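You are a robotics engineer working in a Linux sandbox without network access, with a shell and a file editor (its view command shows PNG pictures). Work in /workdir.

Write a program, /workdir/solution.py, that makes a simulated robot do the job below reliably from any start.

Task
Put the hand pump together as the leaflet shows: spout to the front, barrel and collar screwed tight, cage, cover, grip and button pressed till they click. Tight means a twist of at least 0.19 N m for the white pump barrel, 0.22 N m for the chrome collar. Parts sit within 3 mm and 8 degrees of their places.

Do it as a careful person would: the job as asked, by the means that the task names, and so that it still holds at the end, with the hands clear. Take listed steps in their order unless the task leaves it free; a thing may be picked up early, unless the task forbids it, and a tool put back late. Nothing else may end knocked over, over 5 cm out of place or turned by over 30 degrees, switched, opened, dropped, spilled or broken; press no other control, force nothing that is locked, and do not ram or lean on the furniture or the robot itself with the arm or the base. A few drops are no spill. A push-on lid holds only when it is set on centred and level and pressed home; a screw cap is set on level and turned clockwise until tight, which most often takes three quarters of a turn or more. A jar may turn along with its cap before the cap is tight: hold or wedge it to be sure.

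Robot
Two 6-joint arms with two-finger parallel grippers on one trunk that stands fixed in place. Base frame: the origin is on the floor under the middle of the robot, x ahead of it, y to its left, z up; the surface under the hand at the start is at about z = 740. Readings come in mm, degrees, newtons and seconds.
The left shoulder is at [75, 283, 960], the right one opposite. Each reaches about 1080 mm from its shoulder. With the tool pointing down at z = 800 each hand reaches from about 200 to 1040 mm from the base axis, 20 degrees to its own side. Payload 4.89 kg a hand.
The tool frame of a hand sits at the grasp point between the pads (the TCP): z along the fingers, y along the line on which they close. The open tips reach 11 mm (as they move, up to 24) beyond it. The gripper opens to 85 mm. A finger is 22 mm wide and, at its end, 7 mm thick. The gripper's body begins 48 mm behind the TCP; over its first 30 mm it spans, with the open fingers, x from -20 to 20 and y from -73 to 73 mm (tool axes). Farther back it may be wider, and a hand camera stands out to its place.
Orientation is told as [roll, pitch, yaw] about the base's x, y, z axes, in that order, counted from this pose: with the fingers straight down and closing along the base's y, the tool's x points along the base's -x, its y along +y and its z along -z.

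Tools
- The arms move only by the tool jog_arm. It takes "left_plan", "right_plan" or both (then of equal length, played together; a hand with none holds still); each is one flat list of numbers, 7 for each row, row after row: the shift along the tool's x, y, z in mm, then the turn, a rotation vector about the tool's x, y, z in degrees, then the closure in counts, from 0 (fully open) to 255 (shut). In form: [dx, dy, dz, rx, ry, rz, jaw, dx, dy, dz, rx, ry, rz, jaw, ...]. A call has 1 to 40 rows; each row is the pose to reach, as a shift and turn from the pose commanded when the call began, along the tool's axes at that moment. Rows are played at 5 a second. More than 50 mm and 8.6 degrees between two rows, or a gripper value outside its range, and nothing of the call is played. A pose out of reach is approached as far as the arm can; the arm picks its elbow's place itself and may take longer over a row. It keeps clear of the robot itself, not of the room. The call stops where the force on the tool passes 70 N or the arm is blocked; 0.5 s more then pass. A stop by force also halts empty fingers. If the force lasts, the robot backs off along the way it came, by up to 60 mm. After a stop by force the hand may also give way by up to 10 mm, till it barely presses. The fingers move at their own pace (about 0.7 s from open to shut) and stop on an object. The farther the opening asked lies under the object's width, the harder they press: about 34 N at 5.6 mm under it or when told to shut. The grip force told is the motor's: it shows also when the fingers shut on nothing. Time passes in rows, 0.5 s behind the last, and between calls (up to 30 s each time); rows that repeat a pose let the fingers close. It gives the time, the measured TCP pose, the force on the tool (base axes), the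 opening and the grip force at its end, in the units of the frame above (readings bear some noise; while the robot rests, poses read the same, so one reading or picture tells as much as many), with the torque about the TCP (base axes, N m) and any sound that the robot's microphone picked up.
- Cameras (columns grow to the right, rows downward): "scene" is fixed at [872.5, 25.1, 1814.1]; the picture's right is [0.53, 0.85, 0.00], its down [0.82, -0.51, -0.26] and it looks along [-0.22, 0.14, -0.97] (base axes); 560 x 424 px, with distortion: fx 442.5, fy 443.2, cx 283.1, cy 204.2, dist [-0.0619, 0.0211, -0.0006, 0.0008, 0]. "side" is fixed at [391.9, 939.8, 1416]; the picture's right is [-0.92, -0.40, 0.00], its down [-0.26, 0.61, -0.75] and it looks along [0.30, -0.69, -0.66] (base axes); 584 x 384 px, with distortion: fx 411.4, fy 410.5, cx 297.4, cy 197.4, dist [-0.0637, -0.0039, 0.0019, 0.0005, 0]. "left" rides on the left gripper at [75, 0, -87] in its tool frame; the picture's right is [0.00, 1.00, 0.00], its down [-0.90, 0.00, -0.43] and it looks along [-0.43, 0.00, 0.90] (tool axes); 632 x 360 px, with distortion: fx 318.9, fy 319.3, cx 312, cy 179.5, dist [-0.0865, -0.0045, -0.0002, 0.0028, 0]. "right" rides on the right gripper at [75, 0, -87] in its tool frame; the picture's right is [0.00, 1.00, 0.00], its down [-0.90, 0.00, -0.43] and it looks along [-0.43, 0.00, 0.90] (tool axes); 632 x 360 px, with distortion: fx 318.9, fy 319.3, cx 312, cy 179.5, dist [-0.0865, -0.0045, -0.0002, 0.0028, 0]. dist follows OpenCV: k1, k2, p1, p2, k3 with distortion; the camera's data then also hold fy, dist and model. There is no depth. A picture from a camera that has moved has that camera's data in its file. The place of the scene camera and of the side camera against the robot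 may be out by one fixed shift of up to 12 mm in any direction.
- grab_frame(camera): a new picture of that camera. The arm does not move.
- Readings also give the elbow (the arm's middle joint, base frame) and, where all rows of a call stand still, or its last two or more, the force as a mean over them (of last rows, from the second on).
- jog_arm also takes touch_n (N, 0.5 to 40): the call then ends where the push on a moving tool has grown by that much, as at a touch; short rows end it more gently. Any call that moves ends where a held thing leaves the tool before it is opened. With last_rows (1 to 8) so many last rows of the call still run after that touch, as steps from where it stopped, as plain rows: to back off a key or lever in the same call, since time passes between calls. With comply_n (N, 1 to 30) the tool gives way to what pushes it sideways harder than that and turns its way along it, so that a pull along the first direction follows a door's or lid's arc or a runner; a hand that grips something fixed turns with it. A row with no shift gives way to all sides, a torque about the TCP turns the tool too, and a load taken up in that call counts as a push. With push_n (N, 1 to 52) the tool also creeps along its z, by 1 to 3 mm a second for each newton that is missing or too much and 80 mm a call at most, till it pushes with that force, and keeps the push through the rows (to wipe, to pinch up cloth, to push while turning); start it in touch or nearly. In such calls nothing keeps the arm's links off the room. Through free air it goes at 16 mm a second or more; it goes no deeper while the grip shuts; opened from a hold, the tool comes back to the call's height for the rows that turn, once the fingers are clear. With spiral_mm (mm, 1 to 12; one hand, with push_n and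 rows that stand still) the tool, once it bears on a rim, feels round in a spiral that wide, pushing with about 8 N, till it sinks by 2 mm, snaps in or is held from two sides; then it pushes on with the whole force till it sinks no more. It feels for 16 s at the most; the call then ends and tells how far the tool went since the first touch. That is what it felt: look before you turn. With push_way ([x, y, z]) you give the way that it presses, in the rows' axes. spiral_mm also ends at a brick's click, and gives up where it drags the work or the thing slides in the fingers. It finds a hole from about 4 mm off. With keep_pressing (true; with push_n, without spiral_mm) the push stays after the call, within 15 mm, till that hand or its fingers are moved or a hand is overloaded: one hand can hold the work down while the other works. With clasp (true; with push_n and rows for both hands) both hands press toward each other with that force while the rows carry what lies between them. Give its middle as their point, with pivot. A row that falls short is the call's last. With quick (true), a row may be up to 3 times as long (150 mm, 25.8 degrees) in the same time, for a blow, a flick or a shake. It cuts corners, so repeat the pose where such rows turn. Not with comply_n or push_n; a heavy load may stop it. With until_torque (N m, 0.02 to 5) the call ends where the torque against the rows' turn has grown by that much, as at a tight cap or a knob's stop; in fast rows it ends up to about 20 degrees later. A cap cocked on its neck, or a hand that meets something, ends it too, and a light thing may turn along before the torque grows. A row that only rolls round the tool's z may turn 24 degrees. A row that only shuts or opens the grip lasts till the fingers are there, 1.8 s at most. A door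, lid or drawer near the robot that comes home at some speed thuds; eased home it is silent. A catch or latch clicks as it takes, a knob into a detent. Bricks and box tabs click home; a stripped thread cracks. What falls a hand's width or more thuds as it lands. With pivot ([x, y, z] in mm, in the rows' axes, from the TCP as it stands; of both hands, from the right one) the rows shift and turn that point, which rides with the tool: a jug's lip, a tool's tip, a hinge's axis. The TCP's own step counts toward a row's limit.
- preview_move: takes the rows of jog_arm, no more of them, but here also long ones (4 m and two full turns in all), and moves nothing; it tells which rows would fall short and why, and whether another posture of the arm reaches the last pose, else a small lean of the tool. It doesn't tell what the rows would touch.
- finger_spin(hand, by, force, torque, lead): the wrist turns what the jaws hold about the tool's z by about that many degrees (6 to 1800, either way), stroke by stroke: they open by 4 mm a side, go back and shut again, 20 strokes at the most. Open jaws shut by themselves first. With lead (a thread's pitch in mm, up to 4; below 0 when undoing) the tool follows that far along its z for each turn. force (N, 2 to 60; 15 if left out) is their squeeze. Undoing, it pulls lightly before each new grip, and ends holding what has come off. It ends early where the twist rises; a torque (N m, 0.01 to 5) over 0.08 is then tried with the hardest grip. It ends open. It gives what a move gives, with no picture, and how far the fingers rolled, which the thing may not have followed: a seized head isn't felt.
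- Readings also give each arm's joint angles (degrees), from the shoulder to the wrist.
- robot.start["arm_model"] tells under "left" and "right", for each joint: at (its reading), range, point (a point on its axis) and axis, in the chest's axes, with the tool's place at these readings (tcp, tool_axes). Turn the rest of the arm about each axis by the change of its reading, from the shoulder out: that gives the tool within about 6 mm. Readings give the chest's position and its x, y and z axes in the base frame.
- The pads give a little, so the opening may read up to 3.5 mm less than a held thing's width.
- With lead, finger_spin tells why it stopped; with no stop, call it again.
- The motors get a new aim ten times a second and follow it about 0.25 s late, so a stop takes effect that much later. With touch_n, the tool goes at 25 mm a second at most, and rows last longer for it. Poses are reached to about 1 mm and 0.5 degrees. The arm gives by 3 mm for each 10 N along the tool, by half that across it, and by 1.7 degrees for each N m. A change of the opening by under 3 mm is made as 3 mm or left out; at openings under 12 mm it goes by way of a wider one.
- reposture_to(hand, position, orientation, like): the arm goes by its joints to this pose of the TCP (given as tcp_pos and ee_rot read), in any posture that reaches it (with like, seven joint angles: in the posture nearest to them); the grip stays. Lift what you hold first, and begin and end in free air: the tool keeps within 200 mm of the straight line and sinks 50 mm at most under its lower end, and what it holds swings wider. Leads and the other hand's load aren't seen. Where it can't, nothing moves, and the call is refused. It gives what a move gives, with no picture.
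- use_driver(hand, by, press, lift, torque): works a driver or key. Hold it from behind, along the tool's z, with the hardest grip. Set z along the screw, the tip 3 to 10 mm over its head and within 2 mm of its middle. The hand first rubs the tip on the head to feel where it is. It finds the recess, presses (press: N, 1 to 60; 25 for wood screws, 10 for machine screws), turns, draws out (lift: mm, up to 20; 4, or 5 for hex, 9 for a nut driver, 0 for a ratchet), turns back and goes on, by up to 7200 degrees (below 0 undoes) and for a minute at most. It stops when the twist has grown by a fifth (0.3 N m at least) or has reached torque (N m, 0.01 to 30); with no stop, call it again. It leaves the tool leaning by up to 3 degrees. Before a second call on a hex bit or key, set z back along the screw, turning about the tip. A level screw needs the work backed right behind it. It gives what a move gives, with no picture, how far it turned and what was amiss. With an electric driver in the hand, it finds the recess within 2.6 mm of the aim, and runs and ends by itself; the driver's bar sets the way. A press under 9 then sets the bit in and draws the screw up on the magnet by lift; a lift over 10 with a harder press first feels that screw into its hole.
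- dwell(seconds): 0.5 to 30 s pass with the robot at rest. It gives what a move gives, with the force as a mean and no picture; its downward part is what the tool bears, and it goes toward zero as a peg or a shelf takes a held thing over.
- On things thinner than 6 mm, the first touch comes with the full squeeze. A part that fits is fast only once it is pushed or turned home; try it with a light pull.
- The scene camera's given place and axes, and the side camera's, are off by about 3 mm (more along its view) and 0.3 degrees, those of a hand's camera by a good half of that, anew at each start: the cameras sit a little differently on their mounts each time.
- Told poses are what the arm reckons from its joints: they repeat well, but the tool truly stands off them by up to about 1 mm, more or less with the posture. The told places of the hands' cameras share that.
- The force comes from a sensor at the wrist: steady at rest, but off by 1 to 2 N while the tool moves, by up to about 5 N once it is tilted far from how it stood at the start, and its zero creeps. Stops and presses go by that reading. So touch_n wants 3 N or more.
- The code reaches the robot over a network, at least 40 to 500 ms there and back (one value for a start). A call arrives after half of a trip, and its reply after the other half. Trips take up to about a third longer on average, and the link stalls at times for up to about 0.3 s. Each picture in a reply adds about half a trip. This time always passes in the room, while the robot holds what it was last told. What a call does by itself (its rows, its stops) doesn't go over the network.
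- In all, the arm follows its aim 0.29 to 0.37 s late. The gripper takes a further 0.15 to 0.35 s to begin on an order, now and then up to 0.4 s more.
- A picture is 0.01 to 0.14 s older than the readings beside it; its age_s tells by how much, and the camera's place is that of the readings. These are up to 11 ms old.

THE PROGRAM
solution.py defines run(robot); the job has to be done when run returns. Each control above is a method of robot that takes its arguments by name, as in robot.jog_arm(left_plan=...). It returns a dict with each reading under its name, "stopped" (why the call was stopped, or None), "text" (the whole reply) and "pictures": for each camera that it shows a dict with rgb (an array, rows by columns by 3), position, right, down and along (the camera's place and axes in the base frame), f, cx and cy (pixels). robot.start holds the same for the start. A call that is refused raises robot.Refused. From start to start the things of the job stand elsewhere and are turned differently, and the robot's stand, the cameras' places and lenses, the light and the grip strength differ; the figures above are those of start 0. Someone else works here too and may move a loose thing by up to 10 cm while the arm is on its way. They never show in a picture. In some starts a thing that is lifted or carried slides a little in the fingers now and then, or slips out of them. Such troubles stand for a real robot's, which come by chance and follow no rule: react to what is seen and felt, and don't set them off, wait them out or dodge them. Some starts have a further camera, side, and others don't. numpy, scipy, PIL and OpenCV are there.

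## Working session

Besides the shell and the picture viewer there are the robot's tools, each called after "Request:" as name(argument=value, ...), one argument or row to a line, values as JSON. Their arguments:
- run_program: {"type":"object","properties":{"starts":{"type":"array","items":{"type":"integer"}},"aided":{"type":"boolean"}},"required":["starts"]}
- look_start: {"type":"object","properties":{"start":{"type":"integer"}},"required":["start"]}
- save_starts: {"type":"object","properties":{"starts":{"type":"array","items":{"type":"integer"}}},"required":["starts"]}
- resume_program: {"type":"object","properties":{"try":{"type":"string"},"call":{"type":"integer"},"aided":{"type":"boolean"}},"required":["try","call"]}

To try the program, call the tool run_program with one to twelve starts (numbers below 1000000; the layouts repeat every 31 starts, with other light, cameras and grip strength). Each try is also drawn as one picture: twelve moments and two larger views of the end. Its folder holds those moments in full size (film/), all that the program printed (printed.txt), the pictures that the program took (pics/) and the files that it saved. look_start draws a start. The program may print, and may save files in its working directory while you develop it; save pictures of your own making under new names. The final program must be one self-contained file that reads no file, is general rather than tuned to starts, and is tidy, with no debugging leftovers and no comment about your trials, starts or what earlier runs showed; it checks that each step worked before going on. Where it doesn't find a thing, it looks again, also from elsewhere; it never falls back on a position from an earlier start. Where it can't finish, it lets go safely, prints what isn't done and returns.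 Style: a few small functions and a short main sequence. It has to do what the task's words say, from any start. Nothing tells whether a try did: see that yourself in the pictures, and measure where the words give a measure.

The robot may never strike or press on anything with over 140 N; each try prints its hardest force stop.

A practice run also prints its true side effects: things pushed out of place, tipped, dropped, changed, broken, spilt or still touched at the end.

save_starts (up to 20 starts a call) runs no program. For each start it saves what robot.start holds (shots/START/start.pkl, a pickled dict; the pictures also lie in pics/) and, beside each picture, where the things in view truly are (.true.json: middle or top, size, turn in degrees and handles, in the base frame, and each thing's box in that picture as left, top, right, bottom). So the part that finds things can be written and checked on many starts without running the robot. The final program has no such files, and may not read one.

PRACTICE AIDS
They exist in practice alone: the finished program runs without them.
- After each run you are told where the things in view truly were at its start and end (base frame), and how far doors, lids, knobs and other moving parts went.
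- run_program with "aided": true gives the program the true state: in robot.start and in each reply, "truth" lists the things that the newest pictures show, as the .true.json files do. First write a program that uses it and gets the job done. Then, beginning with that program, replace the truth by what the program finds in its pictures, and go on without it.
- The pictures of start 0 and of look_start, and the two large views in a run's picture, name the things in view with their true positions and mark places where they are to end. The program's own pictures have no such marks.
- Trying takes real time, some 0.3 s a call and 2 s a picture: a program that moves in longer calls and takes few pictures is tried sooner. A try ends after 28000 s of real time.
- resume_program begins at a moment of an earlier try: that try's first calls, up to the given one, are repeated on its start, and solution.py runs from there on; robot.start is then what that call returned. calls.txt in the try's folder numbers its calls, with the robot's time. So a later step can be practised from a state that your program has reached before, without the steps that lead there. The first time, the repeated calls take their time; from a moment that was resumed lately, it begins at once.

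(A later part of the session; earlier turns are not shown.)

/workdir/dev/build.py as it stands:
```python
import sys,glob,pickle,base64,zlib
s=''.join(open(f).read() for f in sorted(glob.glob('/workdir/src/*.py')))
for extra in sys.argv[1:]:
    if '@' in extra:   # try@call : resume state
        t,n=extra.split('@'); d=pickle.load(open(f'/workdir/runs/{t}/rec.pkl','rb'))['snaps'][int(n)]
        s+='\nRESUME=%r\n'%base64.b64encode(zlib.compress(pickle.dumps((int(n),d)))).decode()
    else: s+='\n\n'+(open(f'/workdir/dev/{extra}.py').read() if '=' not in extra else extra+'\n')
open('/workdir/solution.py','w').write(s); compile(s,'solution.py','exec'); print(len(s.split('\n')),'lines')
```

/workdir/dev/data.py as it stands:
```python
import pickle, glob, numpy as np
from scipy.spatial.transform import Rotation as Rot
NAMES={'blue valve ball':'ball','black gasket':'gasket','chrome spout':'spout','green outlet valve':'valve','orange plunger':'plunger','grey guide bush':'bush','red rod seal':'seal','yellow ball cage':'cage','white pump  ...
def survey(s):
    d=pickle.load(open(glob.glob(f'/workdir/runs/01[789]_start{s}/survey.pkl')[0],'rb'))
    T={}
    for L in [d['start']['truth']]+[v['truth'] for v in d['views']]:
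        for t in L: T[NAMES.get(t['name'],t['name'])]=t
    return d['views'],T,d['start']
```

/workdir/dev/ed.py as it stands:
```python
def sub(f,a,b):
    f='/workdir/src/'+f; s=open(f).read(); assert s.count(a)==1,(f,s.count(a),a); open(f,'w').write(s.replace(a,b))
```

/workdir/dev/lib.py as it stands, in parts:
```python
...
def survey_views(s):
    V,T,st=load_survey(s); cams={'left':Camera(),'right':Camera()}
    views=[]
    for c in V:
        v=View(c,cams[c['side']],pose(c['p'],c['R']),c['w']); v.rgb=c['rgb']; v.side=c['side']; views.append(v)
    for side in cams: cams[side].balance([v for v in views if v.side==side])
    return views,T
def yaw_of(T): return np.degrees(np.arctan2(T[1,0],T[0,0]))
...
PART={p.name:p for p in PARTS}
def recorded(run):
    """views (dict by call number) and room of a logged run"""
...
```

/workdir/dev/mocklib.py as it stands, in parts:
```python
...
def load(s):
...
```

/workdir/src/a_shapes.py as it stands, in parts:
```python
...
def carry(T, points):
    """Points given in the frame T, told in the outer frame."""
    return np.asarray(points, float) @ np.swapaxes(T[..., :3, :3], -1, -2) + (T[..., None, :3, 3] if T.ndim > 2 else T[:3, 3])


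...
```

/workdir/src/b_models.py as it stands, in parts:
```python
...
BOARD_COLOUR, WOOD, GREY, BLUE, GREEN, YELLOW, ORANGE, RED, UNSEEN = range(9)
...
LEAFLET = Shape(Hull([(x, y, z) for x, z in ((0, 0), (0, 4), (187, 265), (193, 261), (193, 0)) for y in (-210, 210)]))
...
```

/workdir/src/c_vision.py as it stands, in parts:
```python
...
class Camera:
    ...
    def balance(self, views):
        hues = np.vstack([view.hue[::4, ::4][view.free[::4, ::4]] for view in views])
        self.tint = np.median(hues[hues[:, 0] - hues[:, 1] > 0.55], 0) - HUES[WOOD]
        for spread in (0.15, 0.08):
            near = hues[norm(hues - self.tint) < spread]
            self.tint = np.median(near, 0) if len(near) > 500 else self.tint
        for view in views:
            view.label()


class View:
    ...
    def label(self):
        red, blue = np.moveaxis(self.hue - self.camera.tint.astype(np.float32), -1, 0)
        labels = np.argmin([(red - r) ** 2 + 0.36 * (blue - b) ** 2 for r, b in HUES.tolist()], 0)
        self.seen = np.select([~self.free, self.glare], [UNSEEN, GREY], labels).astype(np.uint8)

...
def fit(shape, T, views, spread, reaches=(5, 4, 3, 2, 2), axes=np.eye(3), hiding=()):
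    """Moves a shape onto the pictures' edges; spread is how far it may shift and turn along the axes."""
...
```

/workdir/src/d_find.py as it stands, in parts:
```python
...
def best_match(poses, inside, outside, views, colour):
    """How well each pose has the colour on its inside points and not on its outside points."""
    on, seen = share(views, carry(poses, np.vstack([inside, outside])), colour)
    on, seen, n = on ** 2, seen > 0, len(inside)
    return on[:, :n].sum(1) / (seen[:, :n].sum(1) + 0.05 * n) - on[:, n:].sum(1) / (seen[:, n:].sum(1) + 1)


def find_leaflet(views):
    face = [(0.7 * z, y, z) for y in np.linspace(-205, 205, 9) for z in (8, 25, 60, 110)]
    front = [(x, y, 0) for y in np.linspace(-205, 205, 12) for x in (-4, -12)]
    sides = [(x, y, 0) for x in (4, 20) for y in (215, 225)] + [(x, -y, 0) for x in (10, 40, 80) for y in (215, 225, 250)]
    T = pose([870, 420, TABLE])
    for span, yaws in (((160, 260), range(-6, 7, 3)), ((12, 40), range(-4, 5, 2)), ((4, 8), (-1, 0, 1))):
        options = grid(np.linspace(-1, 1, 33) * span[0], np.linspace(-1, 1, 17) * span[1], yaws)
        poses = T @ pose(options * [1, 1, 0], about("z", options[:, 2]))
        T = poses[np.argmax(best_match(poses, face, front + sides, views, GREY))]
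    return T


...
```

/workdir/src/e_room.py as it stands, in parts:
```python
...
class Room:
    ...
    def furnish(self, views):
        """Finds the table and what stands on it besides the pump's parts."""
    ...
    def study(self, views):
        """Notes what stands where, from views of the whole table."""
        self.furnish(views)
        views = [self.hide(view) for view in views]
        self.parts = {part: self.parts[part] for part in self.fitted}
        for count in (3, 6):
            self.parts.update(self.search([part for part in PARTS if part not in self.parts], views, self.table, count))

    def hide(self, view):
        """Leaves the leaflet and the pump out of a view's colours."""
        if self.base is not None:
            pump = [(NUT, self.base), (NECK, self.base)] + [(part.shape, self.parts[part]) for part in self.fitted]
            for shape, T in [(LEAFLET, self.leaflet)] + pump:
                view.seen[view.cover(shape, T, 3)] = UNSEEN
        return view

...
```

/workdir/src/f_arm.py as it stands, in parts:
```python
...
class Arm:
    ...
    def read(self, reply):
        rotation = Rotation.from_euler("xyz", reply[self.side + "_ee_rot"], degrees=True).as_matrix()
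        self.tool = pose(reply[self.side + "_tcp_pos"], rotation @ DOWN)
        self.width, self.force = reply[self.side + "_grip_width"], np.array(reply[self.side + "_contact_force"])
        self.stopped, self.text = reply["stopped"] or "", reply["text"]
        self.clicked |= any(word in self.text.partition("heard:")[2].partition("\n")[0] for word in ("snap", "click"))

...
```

```bash
cd /workdir && cat > /tmp/a.py <<'E'
import sys; sys.path[:0]=['/workdir/dev']
from lib import *
import json
for s in (13,4,20,29,8,9,14):
    V,info,room,at=recorded(f'024_start{s}')
    tr=info[max(k for k in info if k<45)]['truth']
    print(s,'leaflet belief',room.leaflet[:3,3],yaw_of(room.leaflet).round(1),'base',room.base[:3,3],[ (k,{a:b for a,b in t.items() if a in('centre','size','yaw','turn','top','middle')}) for k,t in tr.items() if k not in PART])
E
python3 /tmp/a.py; grep -n -B3 -A6 '^\[69 ' runs/024_start13/log.txt | cut -c1-260
```

```text
13 leaflet belief [1031.91  129.48  740.  ] -7.0 base [793.99 179.86 740.  ] [('small draining board', {'centre': [777.0, -29.0, 750.0], 'size': [250.0, 300.0, 20.0], 'yaw': -88.0}), ('red outlet valve', {'centre': [679.0, 745.0, 758.0], 'size': [16.0, 16.0, 17.0], 'yaw': -90.0}), ('white hose elbow', {'centre': [739.0, 699.0, 769.0], 'size': [43.0, 22.0, 40.0], 'yaw': -90.0}), ('blue inlet valve', {'centre': [679.0, 800.0, 758.0], 'size': [16.0, 16.0, 17.0], 'yaw': -90.0}), ('green pressure sensor', {'centre': [804.0, 710.0, 762.0], 'size': [26.0, 26.0, 28.0], 'yaw': -90.0}), ('hand pump leaflet', {'centre': [938.0, 420.0, 873.0], 'size': [420.0, 193.0, 265.0], 'yaw': -90.0})]
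4 leaflet belief [1036.62  136.95  740.  ] -1.0 base [793.92 229.47 740.  ] [('small draining board', {'centre': [769.0, 29.0, 750.0], 'size': [250.0, 300.0, 20.0], 'yaw': -88.0}), ('hand pump leaflet', {'centre': [947.0, 467.0, 873.0], 'size': [420.0, 193.0, 265.0], 'yaw': -90.0}), ('white hose elbow', {'centre': [739.0, 749.0, 769.0], 'size': [43.0, 22.0, 40.0], 'yaw': -90.0}), ('red outlet valve', {'centre': [679.0, 795.0, 758.0], 'size': [16.0, 16.0, 17.0], 'yaw': -90.0}), ('green pressure sensor', {'centre': [804.0, 760.0, 762.0], 'size': [26.0, 26.0, 28.0], 'yaw': -90.0}), ('stove leaflet', {'centre': [833.0, 90.0, 493.0], 'size': [420.0, 193.0, 265.0], 'yaw': -90.0}), ('locker tray', {'centre': [699.0, -359.0, 532.0], 'size': [250.0, 290.0, 25.0], 'yaw': -90.0})]
20 leaflet belief [991.58 197.88 740.  ] -3.0 base [742.99 280.65 739.99] [('hand pump leaflet', {'centre': [887.0, 521.0, 873.0], 'size': [420.0, 193.0, 265.0], 'yaw': -88.0}), ('small draining board', {'centre': [744.0, 45.0, 750.0], 'size': [250.0, 300.0, 20.0], 'yaw': -90.0}), ('white hose elbow', {'centre': [689.0, 799.0, 769.0], 'size': [43.0, 22.0, 40.0], 'yaw': -90.0}), ('red outlet valve', {'centre': [629.0, 845.0, 758.0], 'size': [16.0, 16.0, 17.0], 'yaw': -90.0}), ('green pressure sensor', {'centre': [754.0, 810.0, 762.0], 'size': [26.0, 26.0, 28.0], 'yaw': -90.0}), ('stove leaflet', {'centre': [783.0, 140.0, 493.0], 'size': [420.0, 193.0, 265.0], 'yaw': -90.0}), ('locker tray', {'centre': [649.0, -309.0, 532.0], 'size': [250.0, 290.0, 25.0], 'yaw': -90.0})]
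29 leaflet belief [878.81 551.18 740.  ] -10.0 base [793.74 130.   739.99] [('small draining board', {'centre': [810.0, -87.0, 750.0], 'size': [250.0, 300.0, 20.0], 'yaw': -93.0}), ('red outlet valve', {'centre': [679.0, 695.0, 758.0], 'size': [16.0, 16.0, 17.0], 'yaw': -90.0}), ('white hose elbow', {'centre': [739.0, 649.0, 769.0], 'size': [43.0, 22.0, 40.0], 'yaw': -90.0}), ('blue inlet valve', {'centre': [679.0, 750.0, 758.0], 'size': [16.0, 16.0, 17.0], 'yaw': -90.0}), ('green pressure sensor', {'centre': [804.0, 660.0, 762.0], 'size': [26.0, 26.0, 28.0], 'yaw': -90.0}), ('hand pump leaflet', {'centre': [938.0, 370.0, 873.0], 'size': [420.0, 193.0, 265.0], 'yaw': -90.0}), ('stove leaflet', {'centre': [833.0, -10.0, 493.0], 'size': [420.0, 193.0, 265.0], 'yaw': -90.0})]
8 leaflet belief [986.94 122.1  740.  ] -1.0 base [743.81 230.19 739.99] [('small draining board', {'centre': [744.0, -5.0, 750.0], 'size': [250.0, 300.0, 20.0], 'yaw': -90.0}), ('hand pump leaflet', {'centre': [889.0, 489.0, 873.0], 'size': [420.0, 193.0, 265.0], 'yaw': -91.0}), ('white hose elbow', {'centre': [689.0, 749.0, 769.0], 'size': [43.0, 22.0, 40.0], 'yaw': -90.0}), ('red outlet valve', {'centre': [629.0, 795.0, 758.0], 'size': [16.0, 16.0, 17.0], 'yaw': -90.0}), ('green pressure sensor', {'centre': [754.0, 760.0, 762.0], 'size': [26.0, 26.0, 28.0], 'yaw': -90.0})]
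9 leaflet belief [880.49 649.61 740.  ] -11.0 base [793.89 179.77 739.99] [('small draining board', {'centre': [801.0, -48.0, 750.0], 'size': [250.0, 300.0, 20.0], 'yaw': -91.0}), ('red outlet valve', {'centre': [679.0, 745.0, 758.0], 'size': [16.0, 16.0, 17.0], 'yaw': -90.0}), ('white hose elbow', {'centre': [739.0, 699.0, 769.0], 'size': [43.0, 22.0, 40.0], 'yaw': -90.0}), ('blue inlet valve', {'centre': [679.0, 800.0, 758.0], 'size': [16.0, 16.0, 17.0], 'yaw': -90.0}), ('green pressure sensor', {'centre': [804.0, 710.0, 762.0], 'size': [26.0, 26.0, 28.0], 'yaw': -90.0}), ('hand pump leaflet', {'centre': [938.0, 420.0, 873.0], 'size': [420.0, 193.0, 265.0], 'yaw': -90.0})]
14 leaflet belief [1035.07  145.4   740.  ] -10.0 base [843.94 279.85 740.  ] [('small draining board', {'centre': [844.0, 45.0, 750.0], 'size': [250.0, 300.0, 20.0], 'yaw': -90.0}), ('locker tray', {'centre': [749.0, -309.0, 532.0], 'size': [250.0, 290.0, 25.0], 'yaw': -90.0}), ('hand pump leaflet', {'centre': [988.0, 520.0, 873.0], 'size': [420.0, 193.0, 265.0], 'yaw': -90.0}), ('white hose elbow', {'centre': [789.0, 799.0, 769.0], 'size': [43.0, 22.0, 40.0], 'yaw': -90.0}), ('green pressure sensor', {'centre': [854.0, 810.0, 762.0], 'size': [26.0, 26.0, 28.0], 'yaw': -90.0})]
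57-[65 150s]      . jog l 23  [714.3 513.9 827.1] [   0.1    0.  -179.9] F [ 0.2 -0.6 -0.1] w 85.2 0.1 
58-[67 154s]      . jog l 14  [714.3 513.7 827.3] [ 0.  -0.1 90. ] F [-0.2 -0.6 -0.1] w 85.2 0.1 
59-[68 154s] LOOK plunger
60:[69 159s]      . jog l 17  [935.6 157.1 882.9] [-11.9  -3.6  60.6] F [-27.3  -8.7  41.5] w 83.5 0.1 
61:[69 159s] recover left
62:[69 159s] recover right
63:[69 159s] LOOK ball
64-[70 162s]      . jog l 13  [610.7 247.9 794.9] [ 0.4  0.8 59.6] F [ 0.2 -0.7 -0.1] w 85.2 0.1 
65-[70 162s] recover left
66-[70 162s] recover right
67-[70 162s] LOOK ball
68-[71 164s]      . jog l 3  [604.5 239.7 817.6] [-0.3  0.  60.1] F [-0.1 -0.6 -0.4] w 85.2 0.1 
69-[73 168s]      . jog l 14  [604.7 239.7 817.6] [ -0.1  -0.1 -29.8] F [ 0.2 -0.6 -0.5] w 85.2 0.1 
```

```bash
cd /workdir && cat dev/mkrooms.py dev/data.py dev/par.sh && cat > /tmp/a.py <<'E'
import sys; sys.path[:0]=['/workdir/dev']
from lib import *
import json
for s in range(31):
    d=pickle.load(open(f'/workdir/dev/rooms/full{s}.pkl','rb'))
    t=[v for k,v in d['truth'].items() if 'pump leaflet' in k]
    c=carry(d['leaflet'],LEAFLET.middle)
    print(s,c,yaw_of(d['leaflet']).round(1),t and (c-t[0]['centre'],t[0]['yaw'], np.array(t[0]['centre'])-d['base'][:3,3]))
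E
python3 /tmp/a.py
```

```text
import sys; sys.path[:0]=['/workdir/dev']
from lib import *
for s in (range(int(sys.argv[1]),31,2) if len(sys.argv)==2 else map(int,sys.argv[2:])):
    t0=time.time(); views,T=survey_views(s); room=Room(); room.furnish(views); views=[room.hide(v) for v in views]
    for count in (3,6):
        todo=[p for p in PARTS if p not in room.parts]
        if todo: room.parts.update(room.search(todo,views,room.table,count))
    out=[]
    for p in PARTS:
        t=T[p.name]
        if p not in room.parts: out.append(p.name+' MISSING'); continue
        U=room.parts[p]; e=carry(U,p.shape.middle)-t['centre']; tl=tilt(U)
        if norm(e)>5 or (abs(tl-t['tilt'])>30 and p is not BALL): out.append(f"{p.name} e{norm(e):.0f} t{tl:.0f}/{t['tilt']}")
    print(s,round(time.time()-t0),*out,sep=' | ',flush=True)
    pickle.dump(dict(base=room.base,leaflet=room.leaflet,table=room.table,tops=room.tops,fixtures=[([b.corners if isinstance(b,Hull) else (b.inner,b.outer,b.low,b.high) for b in sh.bodies],U) for sh,U in room.fixtures],parts={p.name:U for p,U in room.parts.items()},truth=T),open(f'/workdir/dev/rooms/full{s}.pkl','wb'))
import pickle, glob, numpy as np
from scipy.spatial.transform import Rotation as Rot
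NAMES={'blue valve ball':'ball','black gasket':'gasket','chrome spout':'spout','green outlet valve':'valve','orange plunger':'plunger','grey guide bush':'bush','red rod seal':'seal','yellow ball cage':'cage','white pump barrel':'barrel','chrome valve cover':'cover','chrome collar':'collar','black ribbed grip':'grip','grey grip button':'button','hand pump leaflet':'leaflet','small draining board':'board'}
def survey(s):
    d=pickle.load(open(glob.glob(f'/workdir/runs/01[789]_start{s}/survey.pkl')[0],'rb'))
    T={}
    for L in [d['start']['truth']]+[v['truth'] for v in d['views']]:
        for t in L: T[NAMES.get(t['name'],t['name'])]=t
    return d['views'],T,d['start']
#!/bin/bash
export OMP_NUM_THREADS=1 OPENBLAS_NUM_THREADS=1
python3 "$@" 0 > /tmp/o0 2>&1 & python3 "$@" 1 > /tmp/o1 2>&1; wait; cat /tmp/o0 /tmp/o1 > /tmp/o; grep -v '^#' /tmp/o | sort -n -u | cut -c1-330
0 [893.07 467.71 872.5 ] 2.0 []
1 [948.42 413.7  872.5 ] 1.0 []
2 [937.75 337.5  872.5 ] 0.0 []
3 [972.35 420.15 872.5 ] 2.0 []
4 [949.74 470.18 872.5 ] 1.0 []
5 [879.11 490.19 872.5 ] 3.0 []
6 [985.59 421.31 872.5 ] 2.0 []
7 [876.02 329.22 872.5 ] 4.0 []
8 [883.49 490.32 872.5 ] -1.0 []
9 [937.25 417.   872.5 ] 0.0 []
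10 [890.48 314.85 872.5 ] 2.0 []
11 [928.05 367.87 872.5 ] 2.0 []
12 [938.81 369.16 872.5 ] 1.0 []
13 [932.99 419.68 872.5 ] 1.0 []
14 [988.76 520.98 872.5 ] 2.0 []
15 [933.28 389.07 872.5 ] 4.0 []
16 [941.09 368.71 872.5 ] 1.0 []
17 [886.24 421.68 872.5 ] 1.0 []
18 [941.37 290.07 872.5 ] 3.0 []
19 [938.74 473.18 872.5 ] 1.0 []
20 [885.82 523.52 872.5 ] 3.0 []
21 [889.74 473.68 872.5 ] 1.0 []
22 [937.  339.5 872.5] 0.0 []
23 [889.75 522.5  872.5 ] 0.0 []
24 [934.96 427.66 872.5 ] 4.0 []
25 [885.02 323.08 872.5 ] 1.0 []
26 [944.74 547.18 872.5 ] 1.0 []
27 [935.74 369.18 872.5 ] 1.0 []
28 [937.3  528.29 872.5 ] 4.0 []
29 [940.88 367.21 872.5 ] 1.0 []
30 [937.99 420.68 872.5 ] 1.0 []
```

```bash
cd /workdir && cat > /tmp/a.py <<'E'
import sys; sys.path[:0]=['/workdir/dev']
from lib import *
import json
for s in range(31):
    d=pickle.load(open(f'/workdir/dev/rooms/full{s}.pkl','rb'))
    t=d['truth']['leaflet']
    c=carry(d['leaflet'],LEAFLET.middle)
    print(s,c-t['centre'],(yaw_of(d['leaflet'])-t['yaw']-90).round(1),t['yaw'], np.array(t['centre'])-d['base'][:3,3])
E
python3 /tmp/a.py
```

```text
0 [ 0.07  3.71 -0.5 ] 1.0 -89.0 [147.73 235.27 132.96]
1 [-0.58  2.7  -0.5 ] 1.0 -90.0 [152.92 229.66 132.97]
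2 [ 0.75  1.5  -0.5 ] 1.0 -91.0 [140.13 257.67 132.98]
3 [-3.65  2.15 -0.5 ] -1.0 -87.0 [129.03 238.78 133.  ]
4 [ 2.74  3.18 -0.5 ] 1.0 -90.0 [150.27 237.1  132.96]
5 [-4.89 -1.81 -0.5 ] 1.0 -88.0 [141.17 262.23 132.98]
6 [-2.41  1.31 -0.5 ] 2.0 -90.0 [141.21 240.21 132.99]
7 [-1.98 -0.78 -0.5 ] 0.0 -86.0 [134.47 251.43 132.99]
8 [-5.51  1.32 -0.5 ] 0.0 -91.0 [145.13 259.5  132.95]
9 [-0.75 -3.   -0.5 ] 0.0 -90.0 [142.5  240.5  132.96]
10 [ 0.48  2.85 -0.5 ] 2.0 -90.0 [144.45 233.86 133.  ]
11 [-0.95 -2.13 -0.5 ] 1.0 -89.0 [133.86 240.73 132.99]
12 [ 0.81 -0.84 -0.5 ] 1.0 -90.0 [142.35 239.33 132.96]
13 [-5.01 -0.32 -0.5 ] 1.0 -90.0 [144.74 239.74 132.95]
14 [ 0.76  0.98 -0.5 ] 2.0 -90.0 [141.78 240.19 132.98]
15 [-0.72 -4.93 -0.5 ] 1.0 -87.0 [139.26 265.48 132.99]
16 [-0.91 -3.29 -0.5 ] 1.0 -90.0 [145.57 244.93 132.99]
17 [-1.76  1.68 -0.5 ] 1.0 -90.0 [143.61 241.89 132.99]
18 [-0.63  2.07 -0.5 ] 1.0 -88.0 [146.91 209.51 132.98]
19 [ 0.74  3.18 -0.5 ] 1.0 -90.0 [143.31 241.58 132.98]
20 [-1.18  2.52 -0.5 ] 1.0 -88.0 [142.64 241.31 132.98]
21 [-2.26 -5.32 -0.5 ] 1.0 -90.0 [149.26 250.49 132.96]
22 [-4.   1.5 -0.5] 0.0 -90.0 [145.7  259.91 132.96]
23 [ 0.75 -4.5  -0.5 ] 2.0 -92.0 [144.88 247.57 132.96]
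24 [-3.04 -0.34 -0.5 ] 1.0 -87.0 [144.43 247.86 132.95]
25 [-4.98 -1.92 -0.5 ] 0.0 -89.0 [146.49 246.03 132.95]
26 [-2.26  4.18 -0.5 ] 1.0 -90.0 [153.46 264.63 132.96]
27 [-2.26 -0.82 -0.5 ] 1.0 -90.0 [142.39 239.67 133.  ]
28 [-0.7   5.29 -0.5 ] 1.0 -87.0 [142.15 242.82 132.95]
29 [ 2.88 -2.79 -0.5 ] 1.0 -90.0 [142.75 241.13 133.  ]
30 [-0.01  0.68 -0.5 ] 1.0 -90.0 [141.67 240.61 132.96]
```

```bash
cd /workdir && cat dev/ed.py && cat > /tmp/a.py <<'E'
exec(open('/workdir/dev/ed.py').read())
sub('e_room','''        self.furnish(views)
        views = [self.hide(view) for view in views]''','''        for view in views:
            view.label()
        self.furnish(views)
        views = [self.hide(view) for view in views]''')
E
python3 /tmp/a.py; cat > /tmp/a.py <<'E'
import sys; sys.path[:0]=['/workdir/dev']
from lib import *
for r in sorted(glob.glob('/workdir/runs/02[34]_*')):
    r=r.split('/')[-1]
    V,info,room,at=recorded(r)
    d={}
    for n,e in info.items():
        if 'target' in e: d.setdefault(e['target'],[]).append(n)
    print(r,d if d else [(n,e['by']) for n,e in info.items()][-8:])
E
python3 /tmp/a.py
```

```text
def sub(f,a,b):
    f='/workdir/src/'+f; s=open(f).read(); assert s.count(a)==1,(f,s.count(a),a); open(f,'w').write(s.replace(a,b))
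023_start0 [(390, 'pick'), (396, 'check_hold'), (406, 'check_hold'), (412, 'look_at'), (414, 'look_at'), (416, 'pick'), (422, 'check_hold'), (432, 'check_hold')]
023_start1 [(75, 'look_at'), (77, 'look_at'), (79, 'pick'), (85, 'check_hold'), (103, 'look_at'), (105, 'look_at'), (107, 'pick'), (113, 'check_hold')]
023_start2 [(352, 'survey'), (354, 'survey'), (357, 'survey'), (359, 'survey'), (361, 'survey'), (363, 'survey'), (365, 'survey'), (367, 'survey')]
023_start3 [(169, 'look_at'), (171, 'pick'), (178, 'look_at'), (180, 'look_at'), (182, 'pick'), (189, 'look_at'), (191, 'look_at'), (193, 'pick')]
024_start13 {'ball': [50, 52, 72, 74], 'cage': [54, 56, 76, 78], 'barrel': [58, 60, 80, 82], 'gasket': [62, 64, 84, 87], 'spout': [66, 68, 89, 91], 'plunger': [93, 95], 'bush': [97, 99], 'seal': [101, 103], 'collar': [105, 107], 'valve': [109, 111], 'cover': [113, 115], 'grip': [117, 119], 'button': [121, 123]}
024_start14 {'ball': [50, 52], 'cage': [54, 56], 'barrel': [58, 60], 'gasket': [62, 64], 'spout': [66, 68], 'bush': [70, 72], 'seal': [74, 76], 'collar': [78, 80], 'valve': [82, 84], 'cover': [86, 88], 'grip': [90, 92], 'button': [94, 96]}
024_start20 {'ball': [50, 52, 66, 68, 82, 84], 'cage': [54, 56, 70, 72, 86, 88], 'barrel': [58, 60, 74, 76, 90, 92], 'gasket': [94, 96], 'spout': [98, 100], 'plunger': [102, 104], 'bush': [106, 108], 'seal': [110, 112], 'collar': [114, 116], 'valve': [118, 120], 'cover': [122, 124], 'grip': [126, 128], 'button': [130, 132]}
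024_start29 {'ball': [50, 52, 79, 81], 'cage': [54, 56, 83, 85], 'barrel': [58, 60, 87, 89], 'gasket': [62, 65, 91, 94], 'spout': [67, 69, 96, 98], 'plunger': [71, 74, 100, 102], 'bush': [104, 106], 'seal': [108, 110], 'collar': [112, 114], 'valve': [116, 118], 'cover': [120, 122], 'grip': [124, 126], 'button': [128, 130]}
024_start4 {'ball': [50, 53, 73, 76, 95, 98, 117, 120], 'cage': [55, 57, 78, 80, 100, 102, 122, 124], 'barrel': [59, 61, 82, 84, 104, 106, 126, 128], 'gasket': [63, 65, 86, 88, 108, 110, 130, 132], 'spout': [67, 69, 90, 92, 112, 114, 134, 136], 'plunger': [138, 140]}
024_start8 {'ball': [50, 52], 'cage': [54, 56], 'barrel': [58, 60], 'gasket': [62, 64], 'spout': [66, 68], 'plunger': [70, 72], 'bush': [74, 76], 'seal': [78, 80], 'collar': [82, 84], 'valve': [86, 88], 'cover': [90, 92], 'grip': [94, 96], 'button': [98, 100]}
024_start9 {'ball': [50, 52], 'cage': [54, 56], 'barrel': [58, 60], 'gasket': [62, 65], 'spout': [67, 69], 'plunger': [71, 73], 'bush': [75, 77], 'seal': [79, 81], 'collar': [83, 85], 'valve': [87, 89], 'cover': [91, 93], 'grip': [95, 97], 'button': [99, 101]}Traceback (most recent call last):
  File "/tmp/a.py", line 2, in <module>
    sub('e_room','''        self.furnish(views)
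    ~~~^^^^^^^^^^^^^^^^^^^^^^^^^^^^^^^^^^^^^^^^
            views = [self.hide(view) for view in views]''','''        for view in views:
            ^^^^^^^^^^^^^^^^^^^^^^^^^^^^^^^^^^^^^^^^^^^^^^^^^^^^^^^^^^^^^^^^^^^^^^^^^^^^
                view.label()
                ^^^^^^^^^^^^
            self.furnish(views)
            ^^^^^^^^^^^^^^^^^^^
            views = [self.hide(view) for view in views]''')
            ^^^^^^^^^^^^^^^^^^^^^^^^^^^^^^^^^^^^^^^^^^^^^^^
  File "<string>", line 2, in sub
FileNotFoundError: [Errno 2] No such file or directory: '/workdir/src/e_room'
```

```bash
cd /workdir && cat > dev/ed.py <<'E'
import glob
def sub(f,a,b):
    f,=glob.glob('/workdir/src/'+f+'*'); s=open(f).read(); assert s.count(a)==1,(f,s.count(a),a); open(f,'w').write(s.replace(a,b))
E
cat > /tmp/a.py <<'E'
exec(open('/workdir/dev/ed.py').read())
sub('e_room','''        self.furnish(views)
        views = [self.hide(view) for view in views]''','''        for view in views:
            view.label()
        self.furnish(views)
        views = [self.hide(view) for view in views]''')
E
python3 /tmp/a.py; cat > /tmp/b.py <<'E'
import sys; sys.path[:0]=['/workdir/dev']
from lib import *
for s in range(int(sys.argv[1]),31,2):
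    d=pickle.load(open(f'/workdir/dev/rooms/full{s}.pkl','rb')); views,T=survey_views(s)
    t=d['truth']['leaflet']; out=[]
    for U in (d['leaflet'],fit(LEAFLET,d['leaflet'],views,(6,6,0.01,0.01,0.01,2),(8,6,4,3,2))):
        out+=[(carry(U,LEAFLET.middle)-t['centre'])[:2].round(1),(yaw_of(U)-t['yaw']-90).round(1)]
    print(s,*out)
E
dev/par.sh /tmp/b.py
```

```text
0 [0.1 3.7] 1.0 [1.9 0.1] 0.3
1 [-0.6  2.7] 1.0 [0.4 0.6] 0.0
2 [0.8 1.5] 1.0 [1.5 1.8] 0.4
3 [-3.6  2.1] -1.0 [-0.8 -0.3] -0.5
4 [2.7 3.2] 1.0 [ 1.9 -0. ] -0.0
5 [-4.9 -1.8] 1.0 [-1.5 -1.6] -0.2
6 [-2.4  1.3] 2.0 [0.3 0.7] 0.2
7 [-2.  -0.8] 0.0 [-0.3 -1.5] -0.5
8 [-5.5  1.3] 0.0 [-1.4 -1.3] -0.2
9 [-0.8 -3. ] 0.0 [ 0.4 -1.2] -0.2
10 [0.5 2.9] 2.0 [ 1.6 -0.1] 0.4
11 [-1.  -2.1] 1.0 [-0.4 -0.5] 0.1
12 [ 0.8 -0.8] 1.0 [1.1 1.9] -0.0
13 [-5.  -0.3] 1.0 [-1.8  0.1] -0.1
14 [0.8 1. ] 2.0 [1.1 1.9] 0.1
15 [-0.7 -4.9] 1.0 [ 2.  -2.3] 0.0
16 [-0.9 -3.3] 1.0 [ 0.6 -2.5] 0.1
17 [-1.8  1.7] 1.0 [-0.2 -1. ] -0.1
18 [-0.6  2.1] 1.0 [0.6 2.3] 0.0
19 [0.7 3.2] 1.0 [3.  0.9] -0.0
20 [-1.2  2.5] 1.0 [-0.1 -0.2] -0.3
21 [-2.3 -5.3] 1.0 [-1.3 -1.1] 0.0
22 [-4.   1.5] 0.0 [ 0.2 -0. ] -0.1
23 [ 0.8 -4.5] 2.0 [ 0.9 -2.2] 0.7
24 [-3.  -0.3] 1.0 [-3.1  0.9] -0.0
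25 [-5.  -1.9] 0.0 [0.3 1.1] -0.2
26 [-2.3  4.2] 1.0 [0.  1.7] -0.1
27 [-2.3 -0.8] 1.0 [0.7 1. ] 0.0
28 [-0.7  5.3] 1.0 [0.1 2. ] -0.4
29 [ 2.9 -2.8] 1.0 [ 1.9 -1.5] -0.0
30 [-0.   0.7] 1.0 [-0.3 -0.1] -0.0
```

```bash
cd /workdir && cat > /tmp/a.py <<'E'
exec(open('/workdir/dev/ed.py').read())
sub('d_find','''        T = poses[np.argmax(best_match(poses, face, front + sides, views, GREY))]
    return T''','''        T = poses[np.argmax(best_match(poses, face, front + sides, views, GREY))]
    return fit(LEAFLET, T, views, (6, 6, 0.01, 0.01, 0.01, 2), (8, 6, 4, 3, 2))''')
E
python3 /tmp/a.py; python3 dev/build.py debug t_look
```

```text
1552 lines
```

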